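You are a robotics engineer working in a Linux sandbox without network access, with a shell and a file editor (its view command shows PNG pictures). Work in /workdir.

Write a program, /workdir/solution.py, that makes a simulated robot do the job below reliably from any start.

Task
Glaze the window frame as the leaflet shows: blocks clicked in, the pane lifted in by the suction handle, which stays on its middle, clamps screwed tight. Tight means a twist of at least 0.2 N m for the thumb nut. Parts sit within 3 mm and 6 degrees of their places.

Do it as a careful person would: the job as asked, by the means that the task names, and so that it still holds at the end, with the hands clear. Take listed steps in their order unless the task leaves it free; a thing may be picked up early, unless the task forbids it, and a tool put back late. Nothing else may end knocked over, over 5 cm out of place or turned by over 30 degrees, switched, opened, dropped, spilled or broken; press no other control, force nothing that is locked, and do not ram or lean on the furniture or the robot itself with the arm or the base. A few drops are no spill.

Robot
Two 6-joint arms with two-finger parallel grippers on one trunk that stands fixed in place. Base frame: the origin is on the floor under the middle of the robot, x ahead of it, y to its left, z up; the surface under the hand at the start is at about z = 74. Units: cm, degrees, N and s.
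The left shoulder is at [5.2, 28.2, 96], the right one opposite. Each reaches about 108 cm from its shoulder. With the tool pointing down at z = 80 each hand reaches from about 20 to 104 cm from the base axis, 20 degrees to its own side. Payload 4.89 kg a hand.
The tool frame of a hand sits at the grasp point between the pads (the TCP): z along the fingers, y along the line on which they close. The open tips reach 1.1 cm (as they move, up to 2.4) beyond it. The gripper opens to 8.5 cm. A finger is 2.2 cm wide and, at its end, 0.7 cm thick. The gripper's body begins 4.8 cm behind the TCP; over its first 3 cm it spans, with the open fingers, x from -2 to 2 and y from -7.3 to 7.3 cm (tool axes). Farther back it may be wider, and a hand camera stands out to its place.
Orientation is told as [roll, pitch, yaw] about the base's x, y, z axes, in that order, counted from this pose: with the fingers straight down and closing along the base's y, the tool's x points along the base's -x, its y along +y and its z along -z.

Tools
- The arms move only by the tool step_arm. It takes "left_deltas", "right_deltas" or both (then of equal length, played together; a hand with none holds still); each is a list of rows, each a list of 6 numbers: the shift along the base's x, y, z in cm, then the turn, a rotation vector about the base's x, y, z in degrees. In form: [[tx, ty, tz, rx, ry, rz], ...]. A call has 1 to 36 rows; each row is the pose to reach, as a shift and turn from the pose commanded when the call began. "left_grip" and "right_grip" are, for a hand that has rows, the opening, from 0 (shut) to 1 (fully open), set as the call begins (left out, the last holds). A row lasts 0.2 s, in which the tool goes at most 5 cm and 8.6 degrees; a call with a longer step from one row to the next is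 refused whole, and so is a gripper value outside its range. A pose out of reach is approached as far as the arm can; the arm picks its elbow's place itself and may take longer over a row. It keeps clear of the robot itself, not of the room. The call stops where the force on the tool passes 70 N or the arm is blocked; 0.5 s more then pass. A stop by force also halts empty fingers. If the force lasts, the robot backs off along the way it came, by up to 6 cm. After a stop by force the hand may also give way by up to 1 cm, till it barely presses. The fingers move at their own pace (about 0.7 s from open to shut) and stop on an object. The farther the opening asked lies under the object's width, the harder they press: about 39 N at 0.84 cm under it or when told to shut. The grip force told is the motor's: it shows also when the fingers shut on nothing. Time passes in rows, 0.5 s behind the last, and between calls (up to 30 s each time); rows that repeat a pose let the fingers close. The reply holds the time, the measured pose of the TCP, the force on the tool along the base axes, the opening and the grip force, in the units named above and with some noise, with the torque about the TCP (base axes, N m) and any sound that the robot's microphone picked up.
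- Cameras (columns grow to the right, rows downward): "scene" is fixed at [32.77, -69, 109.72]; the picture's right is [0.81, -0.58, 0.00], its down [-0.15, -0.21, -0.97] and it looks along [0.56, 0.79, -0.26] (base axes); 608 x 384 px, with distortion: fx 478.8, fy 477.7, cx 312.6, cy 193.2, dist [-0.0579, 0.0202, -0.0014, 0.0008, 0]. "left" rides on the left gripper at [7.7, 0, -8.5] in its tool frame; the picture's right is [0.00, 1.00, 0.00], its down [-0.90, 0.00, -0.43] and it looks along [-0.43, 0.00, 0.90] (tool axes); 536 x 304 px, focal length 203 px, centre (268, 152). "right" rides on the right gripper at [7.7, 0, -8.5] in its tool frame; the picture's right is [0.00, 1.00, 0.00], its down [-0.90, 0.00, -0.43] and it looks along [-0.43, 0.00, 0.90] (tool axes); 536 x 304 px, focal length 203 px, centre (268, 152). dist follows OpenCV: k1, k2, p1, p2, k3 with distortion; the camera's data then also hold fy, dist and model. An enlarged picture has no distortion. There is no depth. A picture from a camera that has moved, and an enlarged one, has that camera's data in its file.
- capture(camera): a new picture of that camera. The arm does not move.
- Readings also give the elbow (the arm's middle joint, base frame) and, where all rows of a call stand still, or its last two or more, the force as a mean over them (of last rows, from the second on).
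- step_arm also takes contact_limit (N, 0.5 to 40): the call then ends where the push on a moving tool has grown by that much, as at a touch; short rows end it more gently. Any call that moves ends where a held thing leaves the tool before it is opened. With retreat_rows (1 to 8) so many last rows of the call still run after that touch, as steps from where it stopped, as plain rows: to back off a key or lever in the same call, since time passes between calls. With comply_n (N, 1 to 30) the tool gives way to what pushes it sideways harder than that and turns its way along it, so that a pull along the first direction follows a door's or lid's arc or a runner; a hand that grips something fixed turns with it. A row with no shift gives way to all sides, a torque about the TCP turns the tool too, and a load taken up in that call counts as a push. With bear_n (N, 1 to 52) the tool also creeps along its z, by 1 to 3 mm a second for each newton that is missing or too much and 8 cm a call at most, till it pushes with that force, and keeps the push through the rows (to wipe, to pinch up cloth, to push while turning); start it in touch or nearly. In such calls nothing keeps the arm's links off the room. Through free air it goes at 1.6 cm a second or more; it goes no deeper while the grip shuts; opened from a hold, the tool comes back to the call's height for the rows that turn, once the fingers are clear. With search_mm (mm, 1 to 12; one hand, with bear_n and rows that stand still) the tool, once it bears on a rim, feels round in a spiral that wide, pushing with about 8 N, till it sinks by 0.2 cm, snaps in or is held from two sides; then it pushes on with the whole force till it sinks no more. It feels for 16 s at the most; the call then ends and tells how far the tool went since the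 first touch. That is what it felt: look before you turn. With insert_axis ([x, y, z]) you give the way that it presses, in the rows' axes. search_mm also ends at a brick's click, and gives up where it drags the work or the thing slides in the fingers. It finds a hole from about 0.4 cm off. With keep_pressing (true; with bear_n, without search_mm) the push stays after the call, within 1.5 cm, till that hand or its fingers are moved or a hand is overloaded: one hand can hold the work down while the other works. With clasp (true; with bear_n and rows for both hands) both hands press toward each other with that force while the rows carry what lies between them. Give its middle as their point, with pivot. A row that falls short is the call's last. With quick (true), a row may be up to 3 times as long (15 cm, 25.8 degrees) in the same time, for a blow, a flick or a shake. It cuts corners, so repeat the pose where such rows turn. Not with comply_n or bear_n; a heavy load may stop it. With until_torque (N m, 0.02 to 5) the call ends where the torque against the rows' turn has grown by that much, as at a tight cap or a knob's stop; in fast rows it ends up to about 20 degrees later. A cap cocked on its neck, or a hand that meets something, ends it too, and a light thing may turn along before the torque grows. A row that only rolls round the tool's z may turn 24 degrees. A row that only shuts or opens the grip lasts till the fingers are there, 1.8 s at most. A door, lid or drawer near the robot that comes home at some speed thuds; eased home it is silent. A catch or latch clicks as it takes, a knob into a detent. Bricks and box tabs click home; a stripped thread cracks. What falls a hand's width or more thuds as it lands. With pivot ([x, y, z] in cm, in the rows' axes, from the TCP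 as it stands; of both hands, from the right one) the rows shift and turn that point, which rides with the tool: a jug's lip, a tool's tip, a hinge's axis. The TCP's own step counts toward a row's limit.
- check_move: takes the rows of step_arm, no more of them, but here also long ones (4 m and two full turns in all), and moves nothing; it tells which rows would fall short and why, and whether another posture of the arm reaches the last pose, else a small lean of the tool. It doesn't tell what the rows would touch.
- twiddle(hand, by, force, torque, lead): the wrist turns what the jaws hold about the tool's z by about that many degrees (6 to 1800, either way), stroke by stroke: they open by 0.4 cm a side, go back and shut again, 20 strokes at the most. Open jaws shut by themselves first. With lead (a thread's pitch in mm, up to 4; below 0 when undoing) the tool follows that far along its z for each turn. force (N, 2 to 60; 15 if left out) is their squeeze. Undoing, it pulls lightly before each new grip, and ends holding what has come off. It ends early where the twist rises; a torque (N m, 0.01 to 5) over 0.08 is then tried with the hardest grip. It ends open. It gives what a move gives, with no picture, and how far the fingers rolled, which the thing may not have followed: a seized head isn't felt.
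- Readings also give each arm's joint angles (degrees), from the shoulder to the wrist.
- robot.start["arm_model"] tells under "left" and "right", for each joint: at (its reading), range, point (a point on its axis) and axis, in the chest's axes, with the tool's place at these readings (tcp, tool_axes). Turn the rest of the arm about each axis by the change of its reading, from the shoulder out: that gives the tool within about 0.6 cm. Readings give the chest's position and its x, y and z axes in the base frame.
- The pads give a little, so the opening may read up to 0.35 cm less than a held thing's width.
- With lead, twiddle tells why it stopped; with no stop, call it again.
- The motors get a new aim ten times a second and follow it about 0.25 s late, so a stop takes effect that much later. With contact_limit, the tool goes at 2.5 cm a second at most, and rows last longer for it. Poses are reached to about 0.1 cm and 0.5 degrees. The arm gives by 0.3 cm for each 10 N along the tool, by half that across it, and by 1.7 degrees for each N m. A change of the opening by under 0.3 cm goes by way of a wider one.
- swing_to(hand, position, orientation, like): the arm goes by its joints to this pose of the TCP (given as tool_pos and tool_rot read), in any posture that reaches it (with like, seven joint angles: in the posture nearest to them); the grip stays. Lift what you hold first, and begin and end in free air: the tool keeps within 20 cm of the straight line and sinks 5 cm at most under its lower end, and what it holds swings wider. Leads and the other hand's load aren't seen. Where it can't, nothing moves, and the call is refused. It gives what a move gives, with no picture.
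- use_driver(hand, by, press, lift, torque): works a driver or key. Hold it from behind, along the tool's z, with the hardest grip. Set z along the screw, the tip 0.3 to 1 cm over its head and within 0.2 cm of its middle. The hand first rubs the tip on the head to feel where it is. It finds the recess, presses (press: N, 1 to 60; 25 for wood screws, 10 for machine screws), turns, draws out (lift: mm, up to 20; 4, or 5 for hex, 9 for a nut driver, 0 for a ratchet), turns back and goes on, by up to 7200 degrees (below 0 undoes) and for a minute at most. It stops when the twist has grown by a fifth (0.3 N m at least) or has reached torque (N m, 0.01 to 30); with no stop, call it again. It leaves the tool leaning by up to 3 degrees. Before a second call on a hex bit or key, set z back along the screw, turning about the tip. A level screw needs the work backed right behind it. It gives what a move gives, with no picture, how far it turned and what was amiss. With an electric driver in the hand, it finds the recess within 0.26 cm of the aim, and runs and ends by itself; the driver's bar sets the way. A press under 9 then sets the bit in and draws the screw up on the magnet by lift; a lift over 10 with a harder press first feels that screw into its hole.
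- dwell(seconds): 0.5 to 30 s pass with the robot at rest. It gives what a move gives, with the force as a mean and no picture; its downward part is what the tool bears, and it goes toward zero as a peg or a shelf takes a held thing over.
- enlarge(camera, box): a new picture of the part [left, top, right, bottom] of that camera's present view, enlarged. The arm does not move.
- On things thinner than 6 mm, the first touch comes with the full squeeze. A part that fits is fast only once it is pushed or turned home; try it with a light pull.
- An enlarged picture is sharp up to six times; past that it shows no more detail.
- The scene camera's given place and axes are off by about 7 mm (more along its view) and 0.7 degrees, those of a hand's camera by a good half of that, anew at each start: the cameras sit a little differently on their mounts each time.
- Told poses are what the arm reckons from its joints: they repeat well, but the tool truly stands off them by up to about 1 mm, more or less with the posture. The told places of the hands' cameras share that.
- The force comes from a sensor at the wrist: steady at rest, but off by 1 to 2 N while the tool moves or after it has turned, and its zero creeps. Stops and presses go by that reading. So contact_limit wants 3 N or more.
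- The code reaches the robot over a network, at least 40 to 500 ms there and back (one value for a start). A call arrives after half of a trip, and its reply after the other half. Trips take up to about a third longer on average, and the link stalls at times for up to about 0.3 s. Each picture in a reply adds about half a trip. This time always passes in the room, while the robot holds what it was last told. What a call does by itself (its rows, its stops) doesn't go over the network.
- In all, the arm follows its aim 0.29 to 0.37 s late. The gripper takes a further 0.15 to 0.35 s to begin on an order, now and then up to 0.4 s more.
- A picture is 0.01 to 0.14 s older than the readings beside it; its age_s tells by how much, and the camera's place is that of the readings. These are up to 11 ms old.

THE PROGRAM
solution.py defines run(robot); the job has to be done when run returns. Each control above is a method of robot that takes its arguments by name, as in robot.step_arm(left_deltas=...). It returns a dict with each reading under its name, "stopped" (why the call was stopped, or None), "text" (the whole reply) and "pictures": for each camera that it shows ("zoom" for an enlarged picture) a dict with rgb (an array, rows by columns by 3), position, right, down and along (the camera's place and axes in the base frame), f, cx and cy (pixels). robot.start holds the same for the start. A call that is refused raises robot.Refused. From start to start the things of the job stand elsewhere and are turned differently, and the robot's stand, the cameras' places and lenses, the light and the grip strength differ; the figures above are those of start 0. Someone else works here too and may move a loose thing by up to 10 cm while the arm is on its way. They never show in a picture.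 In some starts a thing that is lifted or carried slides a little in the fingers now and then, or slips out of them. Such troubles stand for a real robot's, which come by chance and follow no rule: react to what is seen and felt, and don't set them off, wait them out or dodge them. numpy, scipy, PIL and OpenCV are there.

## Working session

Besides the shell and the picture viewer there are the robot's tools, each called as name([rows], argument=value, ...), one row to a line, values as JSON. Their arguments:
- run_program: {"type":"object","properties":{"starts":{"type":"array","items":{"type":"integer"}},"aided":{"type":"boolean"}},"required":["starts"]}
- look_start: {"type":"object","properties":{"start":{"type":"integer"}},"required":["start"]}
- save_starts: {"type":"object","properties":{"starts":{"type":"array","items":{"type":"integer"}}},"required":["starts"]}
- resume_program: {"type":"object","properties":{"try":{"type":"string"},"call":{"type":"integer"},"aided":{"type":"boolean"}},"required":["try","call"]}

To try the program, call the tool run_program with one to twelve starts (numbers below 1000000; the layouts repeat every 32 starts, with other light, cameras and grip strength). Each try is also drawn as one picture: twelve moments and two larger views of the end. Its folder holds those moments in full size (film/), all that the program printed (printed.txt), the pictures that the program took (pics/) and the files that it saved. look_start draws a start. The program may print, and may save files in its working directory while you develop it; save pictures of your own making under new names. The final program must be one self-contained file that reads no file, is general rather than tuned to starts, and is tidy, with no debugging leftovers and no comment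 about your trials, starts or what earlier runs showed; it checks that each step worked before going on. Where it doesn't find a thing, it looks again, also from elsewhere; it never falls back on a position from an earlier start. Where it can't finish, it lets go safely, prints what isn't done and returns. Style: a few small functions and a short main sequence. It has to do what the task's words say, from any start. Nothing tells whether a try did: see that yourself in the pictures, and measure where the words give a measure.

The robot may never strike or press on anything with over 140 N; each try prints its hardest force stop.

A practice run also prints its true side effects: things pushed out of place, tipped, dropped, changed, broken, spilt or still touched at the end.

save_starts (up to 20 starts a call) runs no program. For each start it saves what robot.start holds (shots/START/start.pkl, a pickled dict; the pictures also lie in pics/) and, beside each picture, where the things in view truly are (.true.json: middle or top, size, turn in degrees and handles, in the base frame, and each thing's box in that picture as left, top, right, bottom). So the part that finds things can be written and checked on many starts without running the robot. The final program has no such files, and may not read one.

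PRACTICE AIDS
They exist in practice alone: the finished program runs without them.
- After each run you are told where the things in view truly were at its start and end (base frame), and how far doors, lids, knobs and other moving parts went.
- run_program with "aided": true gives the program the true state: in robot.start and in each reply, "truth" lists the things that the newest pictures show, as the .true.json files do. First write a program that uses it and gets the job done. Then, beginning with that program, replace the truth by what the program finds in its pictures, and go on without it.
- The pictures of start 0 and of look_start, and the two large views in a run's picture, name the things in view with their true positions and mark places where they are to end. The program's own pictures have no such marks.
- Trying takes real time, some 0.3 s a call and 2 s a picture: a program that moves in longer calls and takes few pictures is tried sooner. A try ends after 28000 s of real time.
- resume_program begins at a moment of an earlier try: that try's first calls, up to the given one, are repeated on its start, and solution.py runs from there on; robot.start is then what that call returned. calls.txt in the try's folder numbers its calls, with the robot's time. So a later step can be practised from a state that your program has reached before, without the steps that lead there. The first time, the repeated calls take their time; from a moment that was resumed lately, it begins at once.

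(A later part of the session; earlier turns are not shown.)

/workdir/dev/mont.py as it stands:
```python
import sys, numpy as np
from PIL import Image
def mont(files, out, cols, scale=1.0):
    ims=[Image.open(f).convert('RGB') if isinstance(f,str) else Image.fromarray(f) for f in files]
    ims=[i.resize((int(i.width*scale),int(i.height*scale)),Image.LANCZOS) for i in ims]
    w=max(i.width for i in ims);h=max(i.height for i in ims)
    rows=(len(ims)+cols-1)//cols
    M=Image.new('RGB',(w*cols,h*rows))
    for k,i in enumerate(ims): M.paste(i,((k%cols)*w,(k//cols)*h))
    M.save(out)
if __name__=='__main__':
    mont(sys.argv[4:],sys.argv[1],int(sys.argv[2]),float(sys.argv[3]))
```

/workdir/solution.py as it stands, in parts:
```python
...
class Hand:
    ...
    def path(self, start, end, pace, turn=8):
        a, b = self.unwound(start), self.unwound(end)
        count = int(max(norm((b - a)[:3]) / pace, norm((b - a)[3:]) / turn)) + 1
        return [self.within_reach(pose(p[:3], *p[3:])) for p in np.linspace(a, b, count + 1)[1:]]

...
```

run_program(starts=[50211,61442,28,29,30,31,72615,83849,94060,105232,216442,327669])

```text
start 50211: the program ran to its end; ended at 1405 s after 572 calls; force stops 0; side effects: none; picture: runs/039_start50211/film.png
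truly, at the start (base frame, cm): black-edged pane middle [89.5, 26.3, 78.7], turned -90.0 degrees; suction handle middle [67.8, 14.8, 76.6], turned -98.0 degrees; glass clamp middle [99.0, -32.8, 74.6], turned 16.0 degrees; glass clamp middle [83.2, -47.7, 74.6], turned 91.0 degrees; glass clamp middle [106.4, -35.1, 74.6], turned 43.0 degrees; glass clamp middle [85.3, -59.3, 74.6], turned 31.0 degrees; setting block middle [88.5, -34.1, 74.8], turned 150.0 degrees; thumb nut middle [70.1, -31.9, 74.8], turned 123.0 degrees; setting block middle [81.0, -25.2, 74.8], turned 24.0 degrees; thumb nut middle [76.9, -50.1, 74.8], turned 108.0 degrees; setting block middle [83.1, -32.7, 74.8], turned 47.0 degrees; thumb nut middle [90.0, -47.8, 74.8], turned -133.0 degrees; setting block middle [85.4, -38.6, 74.8], turned -28.0 degrees; thumb nut middle [92.1, -26.2, 74.8], turned -11.0 degrees
truly, at the end (base frame, cm): black-edged pane middle [85.4, -4.7, 78.9], turned -90.0 degrees; suction handle middle [85.5, -4.0, 81.7], turned -90.0 degrees; glass clamp middle [77.1, 0.6, 79.7], turned -90.0 degrees; glass clamp middle [93.8, 0.5, 79.7], turned 90.0 degrees; glass clamp middle [77.1, -10.1, 79.7], turned -90.0 degrees; glass clamp middle [93.9, -8.0, 79.7], turned 90.0 degrees; setting block middle [79.8, -10.0, 77.9], turned 90.0 degrees; thumb nut middle [95.2, 0.6, 81.1], turned 159.0 degrees; thumb nut middle [95.2, -8.0, 81.1], turned 173.0 degrees; thumb nut middle [75.8, 0.6, 81.1], turned 35.0 degrees; thumb nut middle [75.8, -10.0, 81.1], turned 149.0 degrees
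All parts are fitted.

start 61442: the program ran to its end; ended at 1273 s after 571 calls; force stops 0; side effects: none; picture: runs/039_start61442/film.png
truly, at the start (base frame, cm): black-edged pane middle [89.5, 31.3, 78.7], turned -90.0 degrees; suction handle middle [68.6, 17.8, 76.6], turned 63.0 degrees; glass clamp middle [106.8, -13.7, 74.6], turned -56.0 degrees; glass clamp middle [90.3, -34.3, 74.6], turned -127.0 degrees; glass clamp middle [94.7, -23.3, 74.6], turned -141.0 degrees; glass clamp middle [103.6, -30.9, 74.6], turned 73.0 degrees; setting block middle [86.9, -22.3, 74.8], turned 49.0 degrees; thumb nut middle [74.9, -23.2, 74.8], turned 34.0 degrees; setting block middle [80.6, -21.7, 74.8], turned -2.0 degrees; thumb nut middle [78.9, -37.5, 74.8], turned -21.0 degrees; setting block middle [67.5, -20.0, 74.8], turned 120.0 degrees; thumb nut middle [67.9, -15.3, 74.8], turned 123.0 degrees; setting block middle [77.5, -28.3, 74.8], turned -101.0 degrees; thumb nut middle [84.5, -47.2, 74.8], turned 157.0 degrees
truly, at the end (base frame, cm): black-edged pane middle [85.4, 0.4, 78.9], turned -90.0 degrees; suction handle middle [85.5, 1.0, 81.7], turned 90.0 degrees; glass clamp middle [77.1, -5.0, 79.7], turned -90.0 degrees; glass clamp middle [93.8, -2.9, 79.7], turned 90.0 degrees; glass clamp middle [77.2, 5.6, 79.7], turned -90.0 degrees; glass clamp middle [93.9, 5.7, 79.7], turned 90.0 degrees; setting block middle [79.8, 5.6, 77.9], turned 90.0 degrees; thumb nut middle [95.2, -3.0, 81.1], turned 56.0 degrees; setting block middle [79.8, -5.0, 77.9], turned -90.0 degrees; thumb nut middle [75.8, 5.6, 81.1], turned 151.0 degrees; setting block middle [91.2, 5.6, 77.9], turned 90.0 degrees; thumb nut middle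 [95.2, 5.6, 81.1], turned 143.0 degrees; setting block middle [91.2, -3.0, 77.9], turned -90.0 degrees; thumb nut middle [75.8, -5.0, 81.1], turned -51.0 degrees
Beginning this step anew: the setting block is not where it was
All parts are fitted.

start 28: the program ran to its end; ended at 1255 s after 481 calls; force stops 0; side effects: none; picture: runs/039_start28/film.png
truly, at the start (base frame, cm): black-edged pane middle [84.5, 36.3, 78.7], turned -90.0 degrees; suction handle middle [64.8, 33.0, 76.9], turned 145.0 degrees; glass clamp middle [89.4, -19.3, 74.6], turned -84.0 degrees; glass clamp middle [105.7, -18.3, 74.6], turned -165.0 degrees; glass clamp middle [103.7, -31.7, 74.6], turned 126.0 degrees; glass clamp middle [94.2, -33.2, 74.6], turned -164.0 degrees; setting block middle [81.2, -21.8, 74.8], turned 14.0 degrees; thumb nut middle [65.8, -22.5, 74.8], turned -109.0 degrees; setting block middle [76.8, -17.5, 74.8], turned -80.0 degrees; thumb nut middle [68.6, -36.0, 74.8], turned -140.0 degrees; setting block middle [74.1, -26.8, 74.8], turned -127.0 degrees; thumb nut middle [71.2, -17.1, 74.8], turned -140.0 degrees; setting block middle [91.0, -24.2, 74.8], turned -170.0 degrees; thumb nut middle [84.5, -40.7, 74.8], turned 21.0 degrees
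truly, at the end (base frame, cm): black-edged pane middle [80.5, 5.3, 78.9], turned -90.0 degrees; suction handle middle [80.5, 5.9, 81.7], turned -90.0 degrees; glass clamp middle [88.9, 2.0, 79.7], turned 90.0 degrees; glass clamp middle [72.1, 0.0, 79.7], turned -90.0 degrees; glass clamp middle [88.8, 10.7, 79.7], turned 90.0 degrees; glass clamp middle [72.2, 10.7, 79.7], turned -90.0 degrees; thumb nut middle [90.2, 2.0, 81.1], turned -65.0 degrees; thumb nut middle [70.8, 10.6, 81.1], turned 32.0 degrees; setting block middle [86.2, 2.0, 77.9], turned -90.0 degrees; thumb nut middle [90.2, 10.6, 81.1], turned 7.0 degrees; setting block middle [74.8, 0.0, 77.9], turned -90.0 degrees; thumb nut middle [70.8, 0.0, 81.1], turned -163.0 degrees
All parts are fitted.

start 29: the program ran to its end; ended at 1232 s after 557 calls; force stops 0; side effects: none; picture: runs/039_start29/film.png
truly, at the start (base frame, cm): black-edged pane middle [84.5, 31.3, 78.7], turned -90.0 degrees; suction handle middle [63.9, 12.1, 76.6], turned -130.0 degrees; glass clamp middle [91.8, -20.4, 74.6], turned 63.0 degrees; glass clamp middle [84.8, -25.3, 74.6], turned 158.0 degrees; glass clamp middle [92.7, -33.8, 74.6], turned -169.0 degrees; glass clamp middle [79.5, -45.8, 74.6], turned 136.0 degrees; setting block middle [77.0, -23.3, 74.8], turned -105.0 degrees; thumb nut middle [83.1, -19.7, 74.8], turned 178.0 degrees; setting block middle [64.4, -9.3, 74.8], turned -72.0 degrees; thumb nut middle [106.5, -13.4, 74.8], turned 140.0 degrees; setting block middle [66.6, -28.7, 74.8], turned -149.0 degrees; thumb nut middle [64.3, -15.7, 74.8], turned 122.0 degrees; setting block middle [75.0, -30.2, 74.8], turned -42.0 degrees; thumb nut middle [80.0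, -34.0, 74.8], turned 110.0 degrees
truly, at the end (base frame, cm): black-edged pane middle [80.5, 0.4, 78.9], turned -90.0 degrees; suction handle middle [80.5, 1.0, 81.7], turned -90.0 degrees; glass clamp middle [89.0, -3.0, 79.7], turned 90.0 degrees; glass clamp middle [72.1, -5.0, 79.7], turned -90.0 degrees; glass clamp middle [72.1, 5.6, 79.7], turned -90.0 degrees; glass clamp middle [88.9, 5.6, 79.7], turned 90.0 degrees; thumb nut middle [70.8, 5.6, 81.1], turned -44.0 degrees; thumb nut middle [70.8, -5.0, 81.1], turned 11.0 degrees; setting block middle [86.2, -3.0, 77.9], turned -90.0 degrees; thumb nut middle [90.2, 5.6, 81.1], turned 169.0 degrees; setting block middle [74.8, -5.0, 77.9], turned -90.0 degrees; thumb nut middle [90.2, -3.0, 81.1], turned 156.0 degrees
Beginning this step anew: the setting block is not where it was
Beginning this step anew: the glass clamp slipped out of the fingers
All parts are fitted.

start 30: the program ran to its end; ended at 1284 s after 540 calls; force stops 0; side effects: none; picture: runs/039_start30/film.png
truly, at the start (base frame, cm): black-edged pane middle [84.5, 31.3, 78.7], turned -90.0 degrees; suction handle middle [65.5, 21.3, 76.6], turned -2.0 degrees; glass clamp middle [92.1, -22.1, 74.6], turned 144.0 degrees; glass clamp middle [85.1, -24.4, 74.6], turned -102.0 degrees; glass clamp middle [94.5, -30.6, 74.6], turned 180.0 degrees; glass clamp middle [78.1, -40.5, 74.6], turned 106.0 degrees; setting block middle [80.6, -19.7, 74.8], turned -8.0 degrees; thumb nut middle [66.2, -47.3, 74.8], turned 22.0 degrees; setting block middle [76.1, -21.6, 74.8], turned -113.0 degrees; thumb nut middle [81.9, -30.4, 74.8], turned 88.0 degrees; setting block middle [67.8, -24.0, 74.8], turned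 -63.0 degrees; thumb nut middle [74.4, -45.9, 74.8], turned -38.0 degrees; setting block middle [71.6, -19.5, 74.8], turned 140.0 degrees; thumb nut middle [101.8, -41.3, 74.8], turned -161.0 degrees
truly, at the end (base frame, cm): black-edged pane middle [80.5, 0.4, 78.9], turned -90.0 degrees; suction handle middle [80.5, 1.0, 81.7], turned 90.0 degrees; glass clamp middle [72.1, 5.6, 79.7], turned -90.0 degrees; glass clamp middle [88.9, -3.0, 79.7], turned 90.0 degrees; glass clamp middle [72.1, -5.0, 79.7], turned -90.0 degrees; glass clamp middle [89.0, 5.6, 79.7], turned 90.0 degrees; setting block middle [74.8, -5.0, 77.9], turned -89.0 degrees; thumb nut middle [90.2, 5.6, 81.1], turned 75.0 degrees; thumb nut middle [70.8, 5.6, 81.1], turned -109.0 degrees; thumb nut middle [90.2, -3.0, 81.1], turned 29.0 degrees; setting block middle [86.2, -3.0, 77.9], turned 90.0 degrees; thumb nut middle [70.8, -5.0, 81.1], turned -7.0 degrees
All parts are fitted.

start 31: the program ran to its end; ended at 1336 s after 493 calls; force stops 0; side effects: none; picture: runs/039_start31/film.png
truly, at the start (base frame, cm): black-edged pane middle [84.5, 31.3, 78.7], turned -90.0 degrees; suction handle middle [67.5, 22.4, 76.8], turned -106.0 degrees; glass clamp middle [87.1, -24.8, 74.6], turned -84.0 degrees; glass clamp middle [82.5, -31.0, 74.6], turned 34.0 degrees; glass clamp middle [90.2, -32.4, 74.6], turned -21.0 degrees; glass clamp middle [95.6, -40.4, 74.6], turned 178.0 degrees; setting block middle [81.9, -20.1, 74.8], turned 47.0 degrees; thumb nut middle [86.7, -49.8, 74.8], turned -91.0 degrees; setting block middle [64.6, -21.4, 74.8], turned 59.0 degrees; thumb nut middle [64.4, -31.3, 74.8], turned 23.0 degrees; setting block middle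 [71.6, -21.2, 74.8], turned -161.0 degrees; thumb nut middle [69.7, -44.8, 74.8], turned -145.0 degrees; setting block middle [64.6, -17.0, 74.8], turned 126.0 degrees; thumb nut middle [88.7, -19.2, 74.8], turned 113.0 degrees
truly, at the end (base frame, cm): black-edged pane middle [80.5, 0.3, 78.9], turned -89.0 degrees; suction handle middle [80.5, 0.9, 81.7], turned -90.0 degrees; glass clamp middle [88.8, -3.1, 79.7], turned 90.0 degrees; glass clamp middle [88.8, 5.6, 79.7], turned 90.0 degrees; glass clamp middle [72.1, -5.0, 79.7], turned -91.0 degrees; glass clamp middle [72.2, 5.7, 79.7], turned -90.0 degrees; setting block middle [74.8, -5.0, 77.9], turned 90.0 degrees; thumb nut middle [70.8, 5.6, 81.1], turned 78.0 degrees; thumb nut middle [90.2, 5.6, 81.1], turned 87.0 degrees; thumb nut middle [90.2, -3.0, 81.1], turned -89.0 degrees; setting block middle [86.2, -3.0, 77.9], turned 90.0 degrees; thumb nut middle [70.8, -5.0, 81.1], turned -161.0 degrees
All parts are fitted.

start 72615: the program ran to its end; ended at 1252 s after 487 calls; force stops 0; side effects: none; picture: runs/039_start72615/film.png
truly, at the start (base frame, cm): black-edged pane middle [84.5, 36.3, 78.7], turned -90.0 degrees; suction handle middle [64.0, 19.4, 76.6], turned -47.0 degrees; glass clamp middle [91.0, -17.2, 74.6], turned 94.0 degrees; glass clamp middle [93.8, -25.4, 74.6], turned 7.0 degrees; glass clamp middle [82.2, -23.0, 74.6], turned -120.0 degrees; glass clamp middle [92.1, -39.4, 74.6], turned -137.0 degrees; setting block middle [79.5, -16.7, 74.8], turned 116.0 degrees; thumb nut middle [71.9, -30.6, 74.8], turned 108.0 degrees; setting block middle [74.1, -13.9, 74.8], turned 128.0 degrees; thumb nut middle [76.3, -41.4, 74.8], turned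 -151.0 degrees; setting block middle [65.0, -25.0, 74.8], turned -109.0 degrees; thumb nut middle [63.3, -15.4, 74.8], turned 54.0 degrees; setting block middle [68.1, -16.4, 74.8], turned -110.0 degrees; thumb nut middle [65.7, -35.1, 74.8], turned 138.0 degrees
truly, at the end (base frame, cm): black-edged pane middle [80.5, 5.4, 78.9], turned -90.0 degrees; suction handle middle [80.5, 6.0, 81.7], turned 90.0 degrees; glass clamp middle [88.9, 10.7, 79.7], turned 90.0 degrees; glass clamp middle [72.1, -0.1, 79.7], turned -90.0 degrees; glass clamp middle [88.9, 2.0, 79.7], turned 90.0 degrees; glass clamp middle [72.2, 10.6, 79.7], turned -90.0 degrees; setting block middle [74.8, 0.0, 77.9], turned 90.0 degrees; thumb nut middle [70.8, 10.6, 81.1], turned -89.0 degrees; thumb nut middle [70.8, 0.0, 81.1], turned 11.0 degrees; setting block middle [86.2, 2.0, 77.9], turned -90.0 degrees; thumb nut middle [90.2, 10.6, 81.1], turned -145.0 degrees; thumb nut middle [90.2, 2.0, 81.1], turned -174.0 degrees
All parts are fitted.

start 83849: the program ran to its end; ended at 1279 s after 564 calls; force stops 0; side effects: none; picture: runs/039_start83849/film.png
truly, at the start (base frame, cm): black-edged pane middle [84.5, 31.3, 78.7], turned -90.0 degrees; suction handle middle [65.5, 27.8, 76.9], turned -30.0 degrees; glass clamp middle [84.1, -22.8, 74.6], turned -38.0 degrees; glass clamp middle [85.6, -31.6, 74.6], turned 111.0 degrees; glass clamp middle [100.9, -36.5, 74.6], turned 0.0 degrees; glass clamp middle [80.9, -41.2, 74.6], turned 24.0 degrees; setting block middle [73.0, -20.9, 74.8], turned 139.0 degrees; thumb nut middle [66.0, -35.8, 74.8], turned 123.0 degrees; setting block middle [66.5, -25.3, 74.8], turned -40.0 degrees; thumb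 nut middle [94.6, -18.0, 74.8], turned 127.0 degrees; setting block middle [77.8, -22.8, 74.8], turned 73.0 degrees; thumb nut middle [71.3, -51.5, 74.8], turned -155.0 degrees; setting block middle [79.8, -35.0, 74.8], turned 90.0 degrees; thumb nut middle [65.7, -18.2, 74.8], turned 77.0 degrees
truly, at the end (base frame, cm): black-edged pane middle [80.5, 0.4, 78.9], turned -90.0 degrees; suction handle middle [80.5, 1.0, 81.7], turned 90.0 degrees; glass clamp middle [72.1, 5.7, 79.7], turned -90.0 degrees; glass clamp middle [88.9, 5.6, 79.7], turned 90.0 degrees; glass clamp middle [72.1, -5.0, 79.7], turned -90.0 degrees; glass clamp middle [88.9, -3.0, 79.7], turned 90.0 degrees; thumb nut middle [90.2, -3.0, 81.1], turned -176.0 degrees; thumb nut middle [70.8, -5.0, 81.1], turned -79.0 degrees; setting block middle [74.8, -5.0, 77.9], turned 90.0 degrees; thumb nut middle [70.8, 5.6, 81.1], turned 24.0 degrees; setting block middle [86.2, -3.0, 77.9], turned 90.0 degrees; thumb nut middle [90.2, 5.6, 81.1], turned 93.0 degrees
Beginning this step anew: the setting block is not where it was
Beginning this step anew: the thumb nut is not where it was
All parts are fitted.

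start 94060: the program ran to its end; ended at 1349 s after 524 calls; force stops 0; side effects: none; picture: runs/039_start94060/film.png
truly, at the start (base frame, cm): black-edged pane middle [84.5, 31.3, 78.7], turned -90.0 degrees; suction handle middle [70.5, 19.8, 76.6], turned 104.0 degrees; glass clamp middle [95.4, -23.6, 74.6], turned -171.0 degrees; glass clamp middle [100.9, -31.2, 74.6], turned -154.0 degrees; glass clamp middle [98.0, -39.2, 74.6], turned -66.0 degrees; glass clamp middle [90.9, -53.9, 74.6], turned -128.0 degrees; setting block middle [76.3, -20.6, 74.8], turned -123.0 degrees; thumb nut middle [64.9, -36.4, 74.8], turned 107.0 degrees; setting block middle [71.9, -25.4, 74.8], turned 124.0 degrees; thumb nut middle [65.3, -23.1, 74.8], turned 117.0 degrees; setting block middle [79.6, -33.3, 74.8], turned -103.0 degrees; thumb nut middle [84.8, -37.1, 74.8], turned 6.0 degrees; setting block middle [90.1, -34.3, 74.8], turned 42.0 degrees; thumb nut middle [86.9, -24.6, 74.8], turned -40.0 degrees
truly, at the end (base frame, cm): black-edged pane middle [80.5, 0.4, 78.9], turned -90.0 degrees; suction handle middle [80.5, 1.0, 81.7], turned -90.0 degrees; glass clamp middle [88.9, -3.0, 79.7], turned 90.0 degrees; glass clamp middle [72.0, -4.9, 79.7], turned -90.0 degrees; glass clamp middle [72.1, 5.5, 79.7], turned -90.0 degrees; glass clamp middle [88.8, 5.6, 79.7], turned 90.0 degrees; thumb nut middle [90.2, -3.0, 81.1], turned 153.0 degrees; thumb nut middle [90.2, 5.6, 81.1], turned 165.0 degrees; setting block middle [86.2, -3.0, 77.9], turned -90.0 degrees; thumb nut middle [70.8, 5.6, 81.1], turned 173.0 degrees; setting block middle [74.8, -5.0, 77.9], turned 90.0 degrees; thumb nut middle [70.8, -5.0, 81.1],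 turned 118.0 degrees
All parts are fitted.

start 105232: the program ran to its end; ended at 1348 s after 583 calls; force stops 0; side effects: none; picture: runs/039_start105232/film.png
truly, at the start (base frame, cm): black-edged pane middle [89.5, 36.3, 78.7], turned -90.0 degrees; suction handle middle [67.3, 9.7, 76.6], turned 73.0 degrees; glass clamp middle [94.9, -15.3, 74.6], turned -115.0 degrees; glass clamp middle [109.9, -21.3, 74.6], turned 99.0 degrees; glass clamp middle [80.0, -29.4, 74.6], turned 129.0 degrees; glass clamp middle [79.7, -38.3, 74.6], turned -9.0 degrees; setting block middle [91.0, -20.3, 74.8], turned -77.0 degrees; thumb nut middle [68.5, -15.2, 74.8], turned 118.0 degrees; setting block middle [86.4, -15.3, 74.8], turned -84.0 degrees; thumb nut middle [74.5, -32.7, 74.8], turned 91.0 degrees; setting block middle [90.4, -28.0, 74.8], turned -55.0 degrees; thumb nut middle [67.6, -10.0, 74.8], turned 99.0 degrees; setting block middle [79.6, -18.7, 74.8], turned -82.0 degrees; thumb nut middle [72.3, -20.4, 74.8], turned -71.0 degrees
truly, at the end (base frame, cm): black-edged pane middle [85.5, 5.5, 78.9], turned -90.0 degrees; suction handle middle [85.5, 6.0, 81.7], turned -90.0 degrees; glass clamp middle [77.1, 10.6, 79.7], turned -90.0 degrees; glass clamp middle [77.2, 0.0, 79.7], turned -90.0 degrees; glass clamp middle [93.8, 2.1, 79.7], turned 90.0 degrees; glass clamp middle [93.9, 10.7, 79.7], turned 90.0 degrees; thumb nut middle [95.2, 2.0, 81.1], turned 148.0 degrees; setting block middle [91.2, 2.0, 77.9], turned -90.0 degrees; thumb nut middle [75.8, 10.6, 81.1], turned -96.0 degrees; setting block middle [79.8, 0.0, 77.9], turned -90.0 degrees; thumb nut middle [95.2, 10.6, 81.1], turned 134.0 degrees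; thumb nut middle [75.8, 0.0, 81.1], turned 79.0 degrees
All parts are fitted.

start 216442: the program ran to its end; ended at 1329 s after 561 calls; force stops 0; side effects: none; picture: runs/039_start216442/film.png
truly, at the start (base frame, cm): black-edged pane middle [89.5, 21.3, 78.7], turned -90.0 degrees; suction handle middle [72.7, 10.1, 76.6], turned -154.0 degrees; glass clamp middle [88.2, -32.4, 74.6], turned -77.0 degrees; glass clamp middle [97.0, -38.5, 74.6], turned -101.0 degrees; glass clamp middle [100.0, -48.0, 74.6], turned 122.0 degrees; setting block middle [83.0, -32.5, 74.8], turned -96.0 degrees; thumb nut middle [71.4, -48.4, 74.8], turned 41.0 degrees; setting block middle [67.5, -28.6, 74.8], turned 20.0 degrees; thumb nut middle [73.7, -39.9, 74.8], turned -26.0 degrees; setting block middle [76.3, -33.1, 74.8], turned -116.0 degrees; thumb nut middle [71.6, -32.9, 74.8], turned 75.0 degrees; setting block middle [84.3, -37.6, 74.8], turned -72.0 degrees; thumb nut middle [97.3, -30.7, 74.8], turned 137.0 degrees
truly, at the end (base frame, cm): black-edged pane middle [85.5, -9.5, 78.9], turned -90.0 degrees; suction handle middle [85.5, -8.9, 81.7], turned 90.0 degrees; glass clamp middle [93.9, -4.3, 79.7], turned 90.0 degrees; glass clamp middle [77.1, -4.3, 79.7], turned -90.0 degrees; glass clamp middle [77.2, -15.0, 79.7], turned -90.0 degrees; glass clamp middle [93.9, -12.9, 79.7], turned 90.0 degrees; thumb nut middle [95.2, -4.4, 81.1], turned 103.0 degrees; setting block middle [91.2, -13.0, 77.9], turned 90.0 degrees; thumb nut middle [75.8, -4.4, 81.1], turned 128.0 degrees; thumb nut middle [95.2, -13.0, 81.1], turned 120.0 degrees; thumb nut middle [75.8, -15.0, 81.1], turned -88.0 degrees
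Beginning this step anew: the glass clamp slipped out of the fingers
All parts are fitted.

start 327669: the program ran to its end; ended at 1184 s after 512 calls; force stops 0; side effects: none; picture: runs/039_start327669/film.png
truly, at the start (base frame, cm): black-edged pane middle [84.5, 41.3, 78.7], turned -90.0 degrees; suction handle middle [63.3, 29.8, 76.6], turned -108.0 degrees; glass clamp middle [91.4, -10.9, 74.6], turned -24.0 degrees; glass clamp middle [97.0, -18.4, 74.6], turned 167.0 degrees; glass clamp middle [95.3, -25.6, 74.6], turned -110.0 degrees; glass clamp middle [97.2, -39.7, 74.6], turned 152.0 degrees; setting block middle [73.9, -11.5, 74.8], turned -62.0 degrees; thumb nut middle [88.3, -38.4, 74.8], turned -90.0 degrees; setting block middle [86.5, -10.8, 74.8], turned -36.0 degrees; thumb nut middle [76.8, -32.0, 74.8], turned 29.0 degrees; setting block middle [72.8, -16.4, 74.8], turned -41.0 degrees; thumb nut middle [91.6, -16.7, 74.8], turned -170.0 degrees; setting block middle [86.9, -22.6, 74.8], turned 55.0 degrees; thumb nut middle [65.5, -25.0, 74.8], turned -15.0 degrees
truly, at the end (base frame, cm): black-edged pane middle [80.5, 10.4, 78.9], turned -90.0 degrees; suction handle middle [80.5, 11.0, 81.7], turned -90.0 degrees; glass clamp middle [72.2, 15.6, 79.7], turned -90.0 degrees; glass clamp middle [72.2, 5.0, 79.7], turned -90.0 degrees; glass clamp middle [88.9, 15.6, 79.7], turned 90.0 degrees; glass clamp middle [88.9, 7.0, 79.7], turned 90.0 degrees; thumb nut middle [70.8, 15.6, 81.1], turned 89.0 degrees; setting block middle [74.8, 5.0, 77.9], turned -90.0 degrees; thumb nut middle [90.2, 7.0, 81.1], turned 89.0 degrees; setting block middle [86.2, 7.0, 77.9], turned -90.0 degrees; thumb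 nut middle [70.8, 5.0, 81.1], turned -16.0 degrees; setting block middle [74.8, 15.6, 77.9], turned 90.0 degrees; thumb nut middle [90.2, 15.6, 81.1], turned 164.0 degrees
Beginning this step anew: the glass clamp slipped out of the fingers
All parts are fitted.
```

```bash
cd /workdir && cat > dev/t46.py <<'E'
import glob,numpy as np,cv2,os
from PIL import Image
from mont import mont
order=[50211,61442,28,29,30,31,72615,83849,94060,105232,216442,327669]
ends=[];tiles=[]
for s in order:
    d=f'runs/039_start{s}'
    ends.append(np.array(Image.open(sorted(glob.glob(d+'/film/*.png'))[-1]).convert('RGB').resize((320,202))))
    P=sorted(glob.glob(d+'/pics/*_zoom.png')); n=[int(os.path.basename(p).split('_')[0]) for p in P]; got=[]
    for p in P:
        im=np.array(Image.open(p).convert('RGB')); r,g,b=im.astype(float).transpose(2,0,1)
        h,w=r.shape; blue=((b>1.7*r+8)&(b>1.25*g)).astype(np.uint8)
        if blue[h//2-35:h//2+35,w//2-35:w//2+35].mean()<.25: continue
        k,lab=cv2.connectedComponents(blue); c=lab[h//2-35:h//2+35,w//2-35:w//2+35]; m=np.uint8(lab==np.bincount(c[c>0]).argmax())
        ring=cv2.dilate(m,np.ones((25,25)))-cv2.dilate(m,np.ones((9,9)))
        got.append((np.percentile(im.mean(2)[ring>0],85),p,im[:,w//2-h//2:w//2+h//2]))
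    best=sorted(sorted(got,key=lambda x:x[0])[:8],key=lambda x:x[1])
    tiles+= [cv2.resize(x[2],(80,80),interpolation=cv2.INTER_AREA) for x in best]
mont(ends,'/tmp/ends.png',4); mont(tiles,'/tmp/blocks.png',16)
E
python dev/t46.py; md5sum solution.py runs/039_start28/solution.py; grep -n "#" solution.py | grep -iv "\-\-\-\-" | grep -i "start \|trial\|run \|earlier\|tried\|todo" 
```

```text
1fe80a0ccdbbebf2e08bc1a03e912c98  solution.py
1fe80a0ccdbbebf2e08bc1a03e912c98  runs/039_start28/solution.py
129:# The frame's origin lies on its gasket; its bands run round the corners of the pane.
939:TIGHT, TWIST, FIRM = 0.21, 0.25, 0.37  # N m: what a nut has to bear, is run down with and is finished withgrep: warning: stray \ before -
grep: warning: stray \ before -
grep: warning: stray \ before -
```

View /tmp/ends.png

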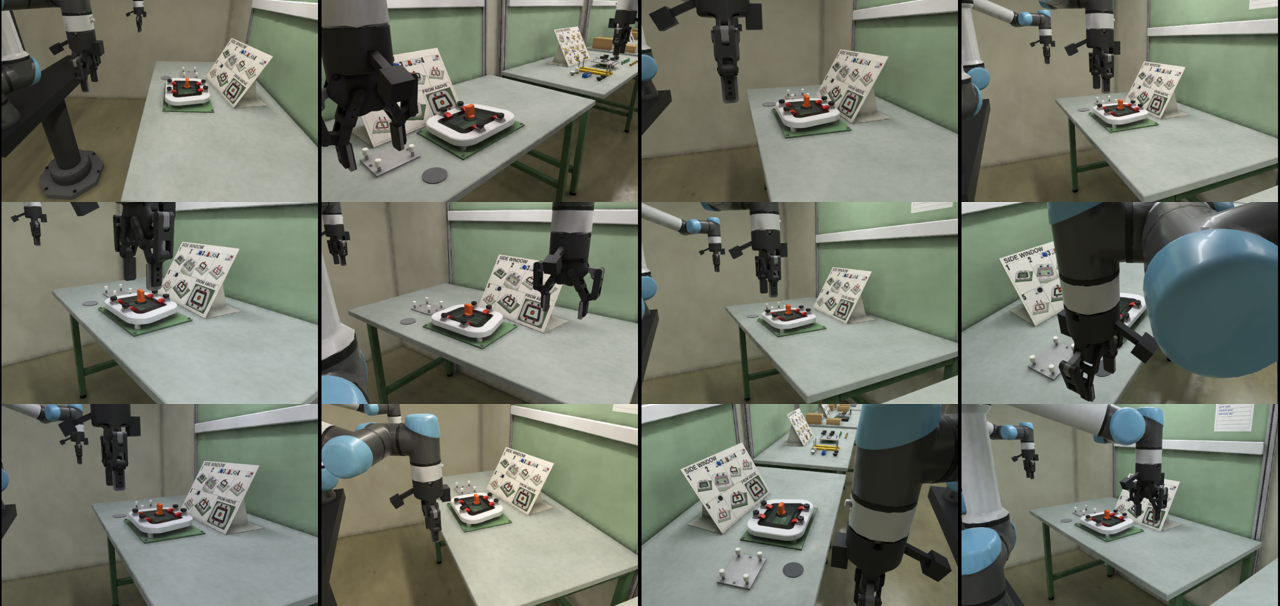

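View /tmp/blocks.png

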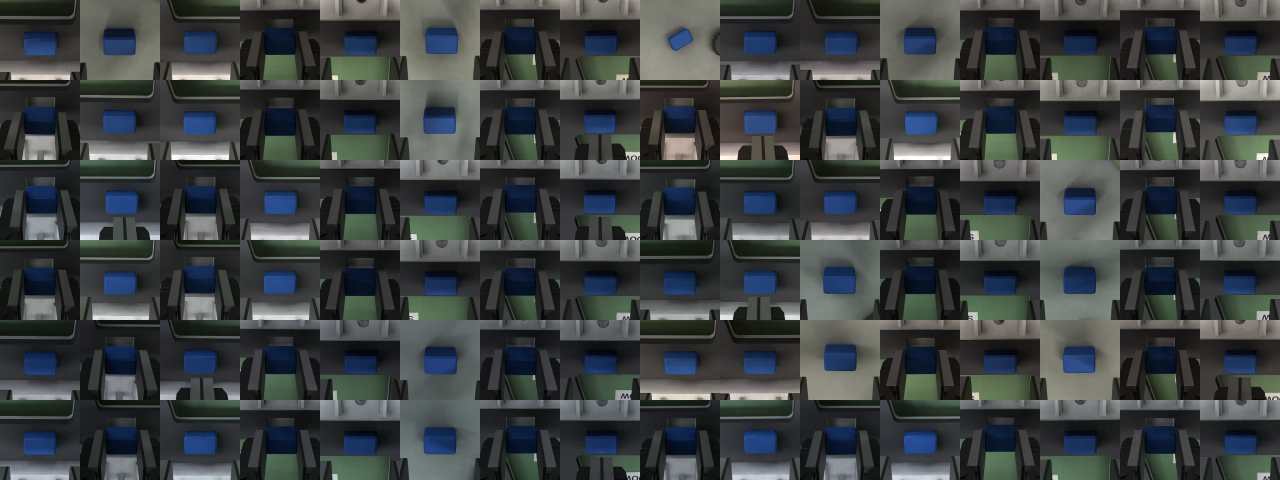

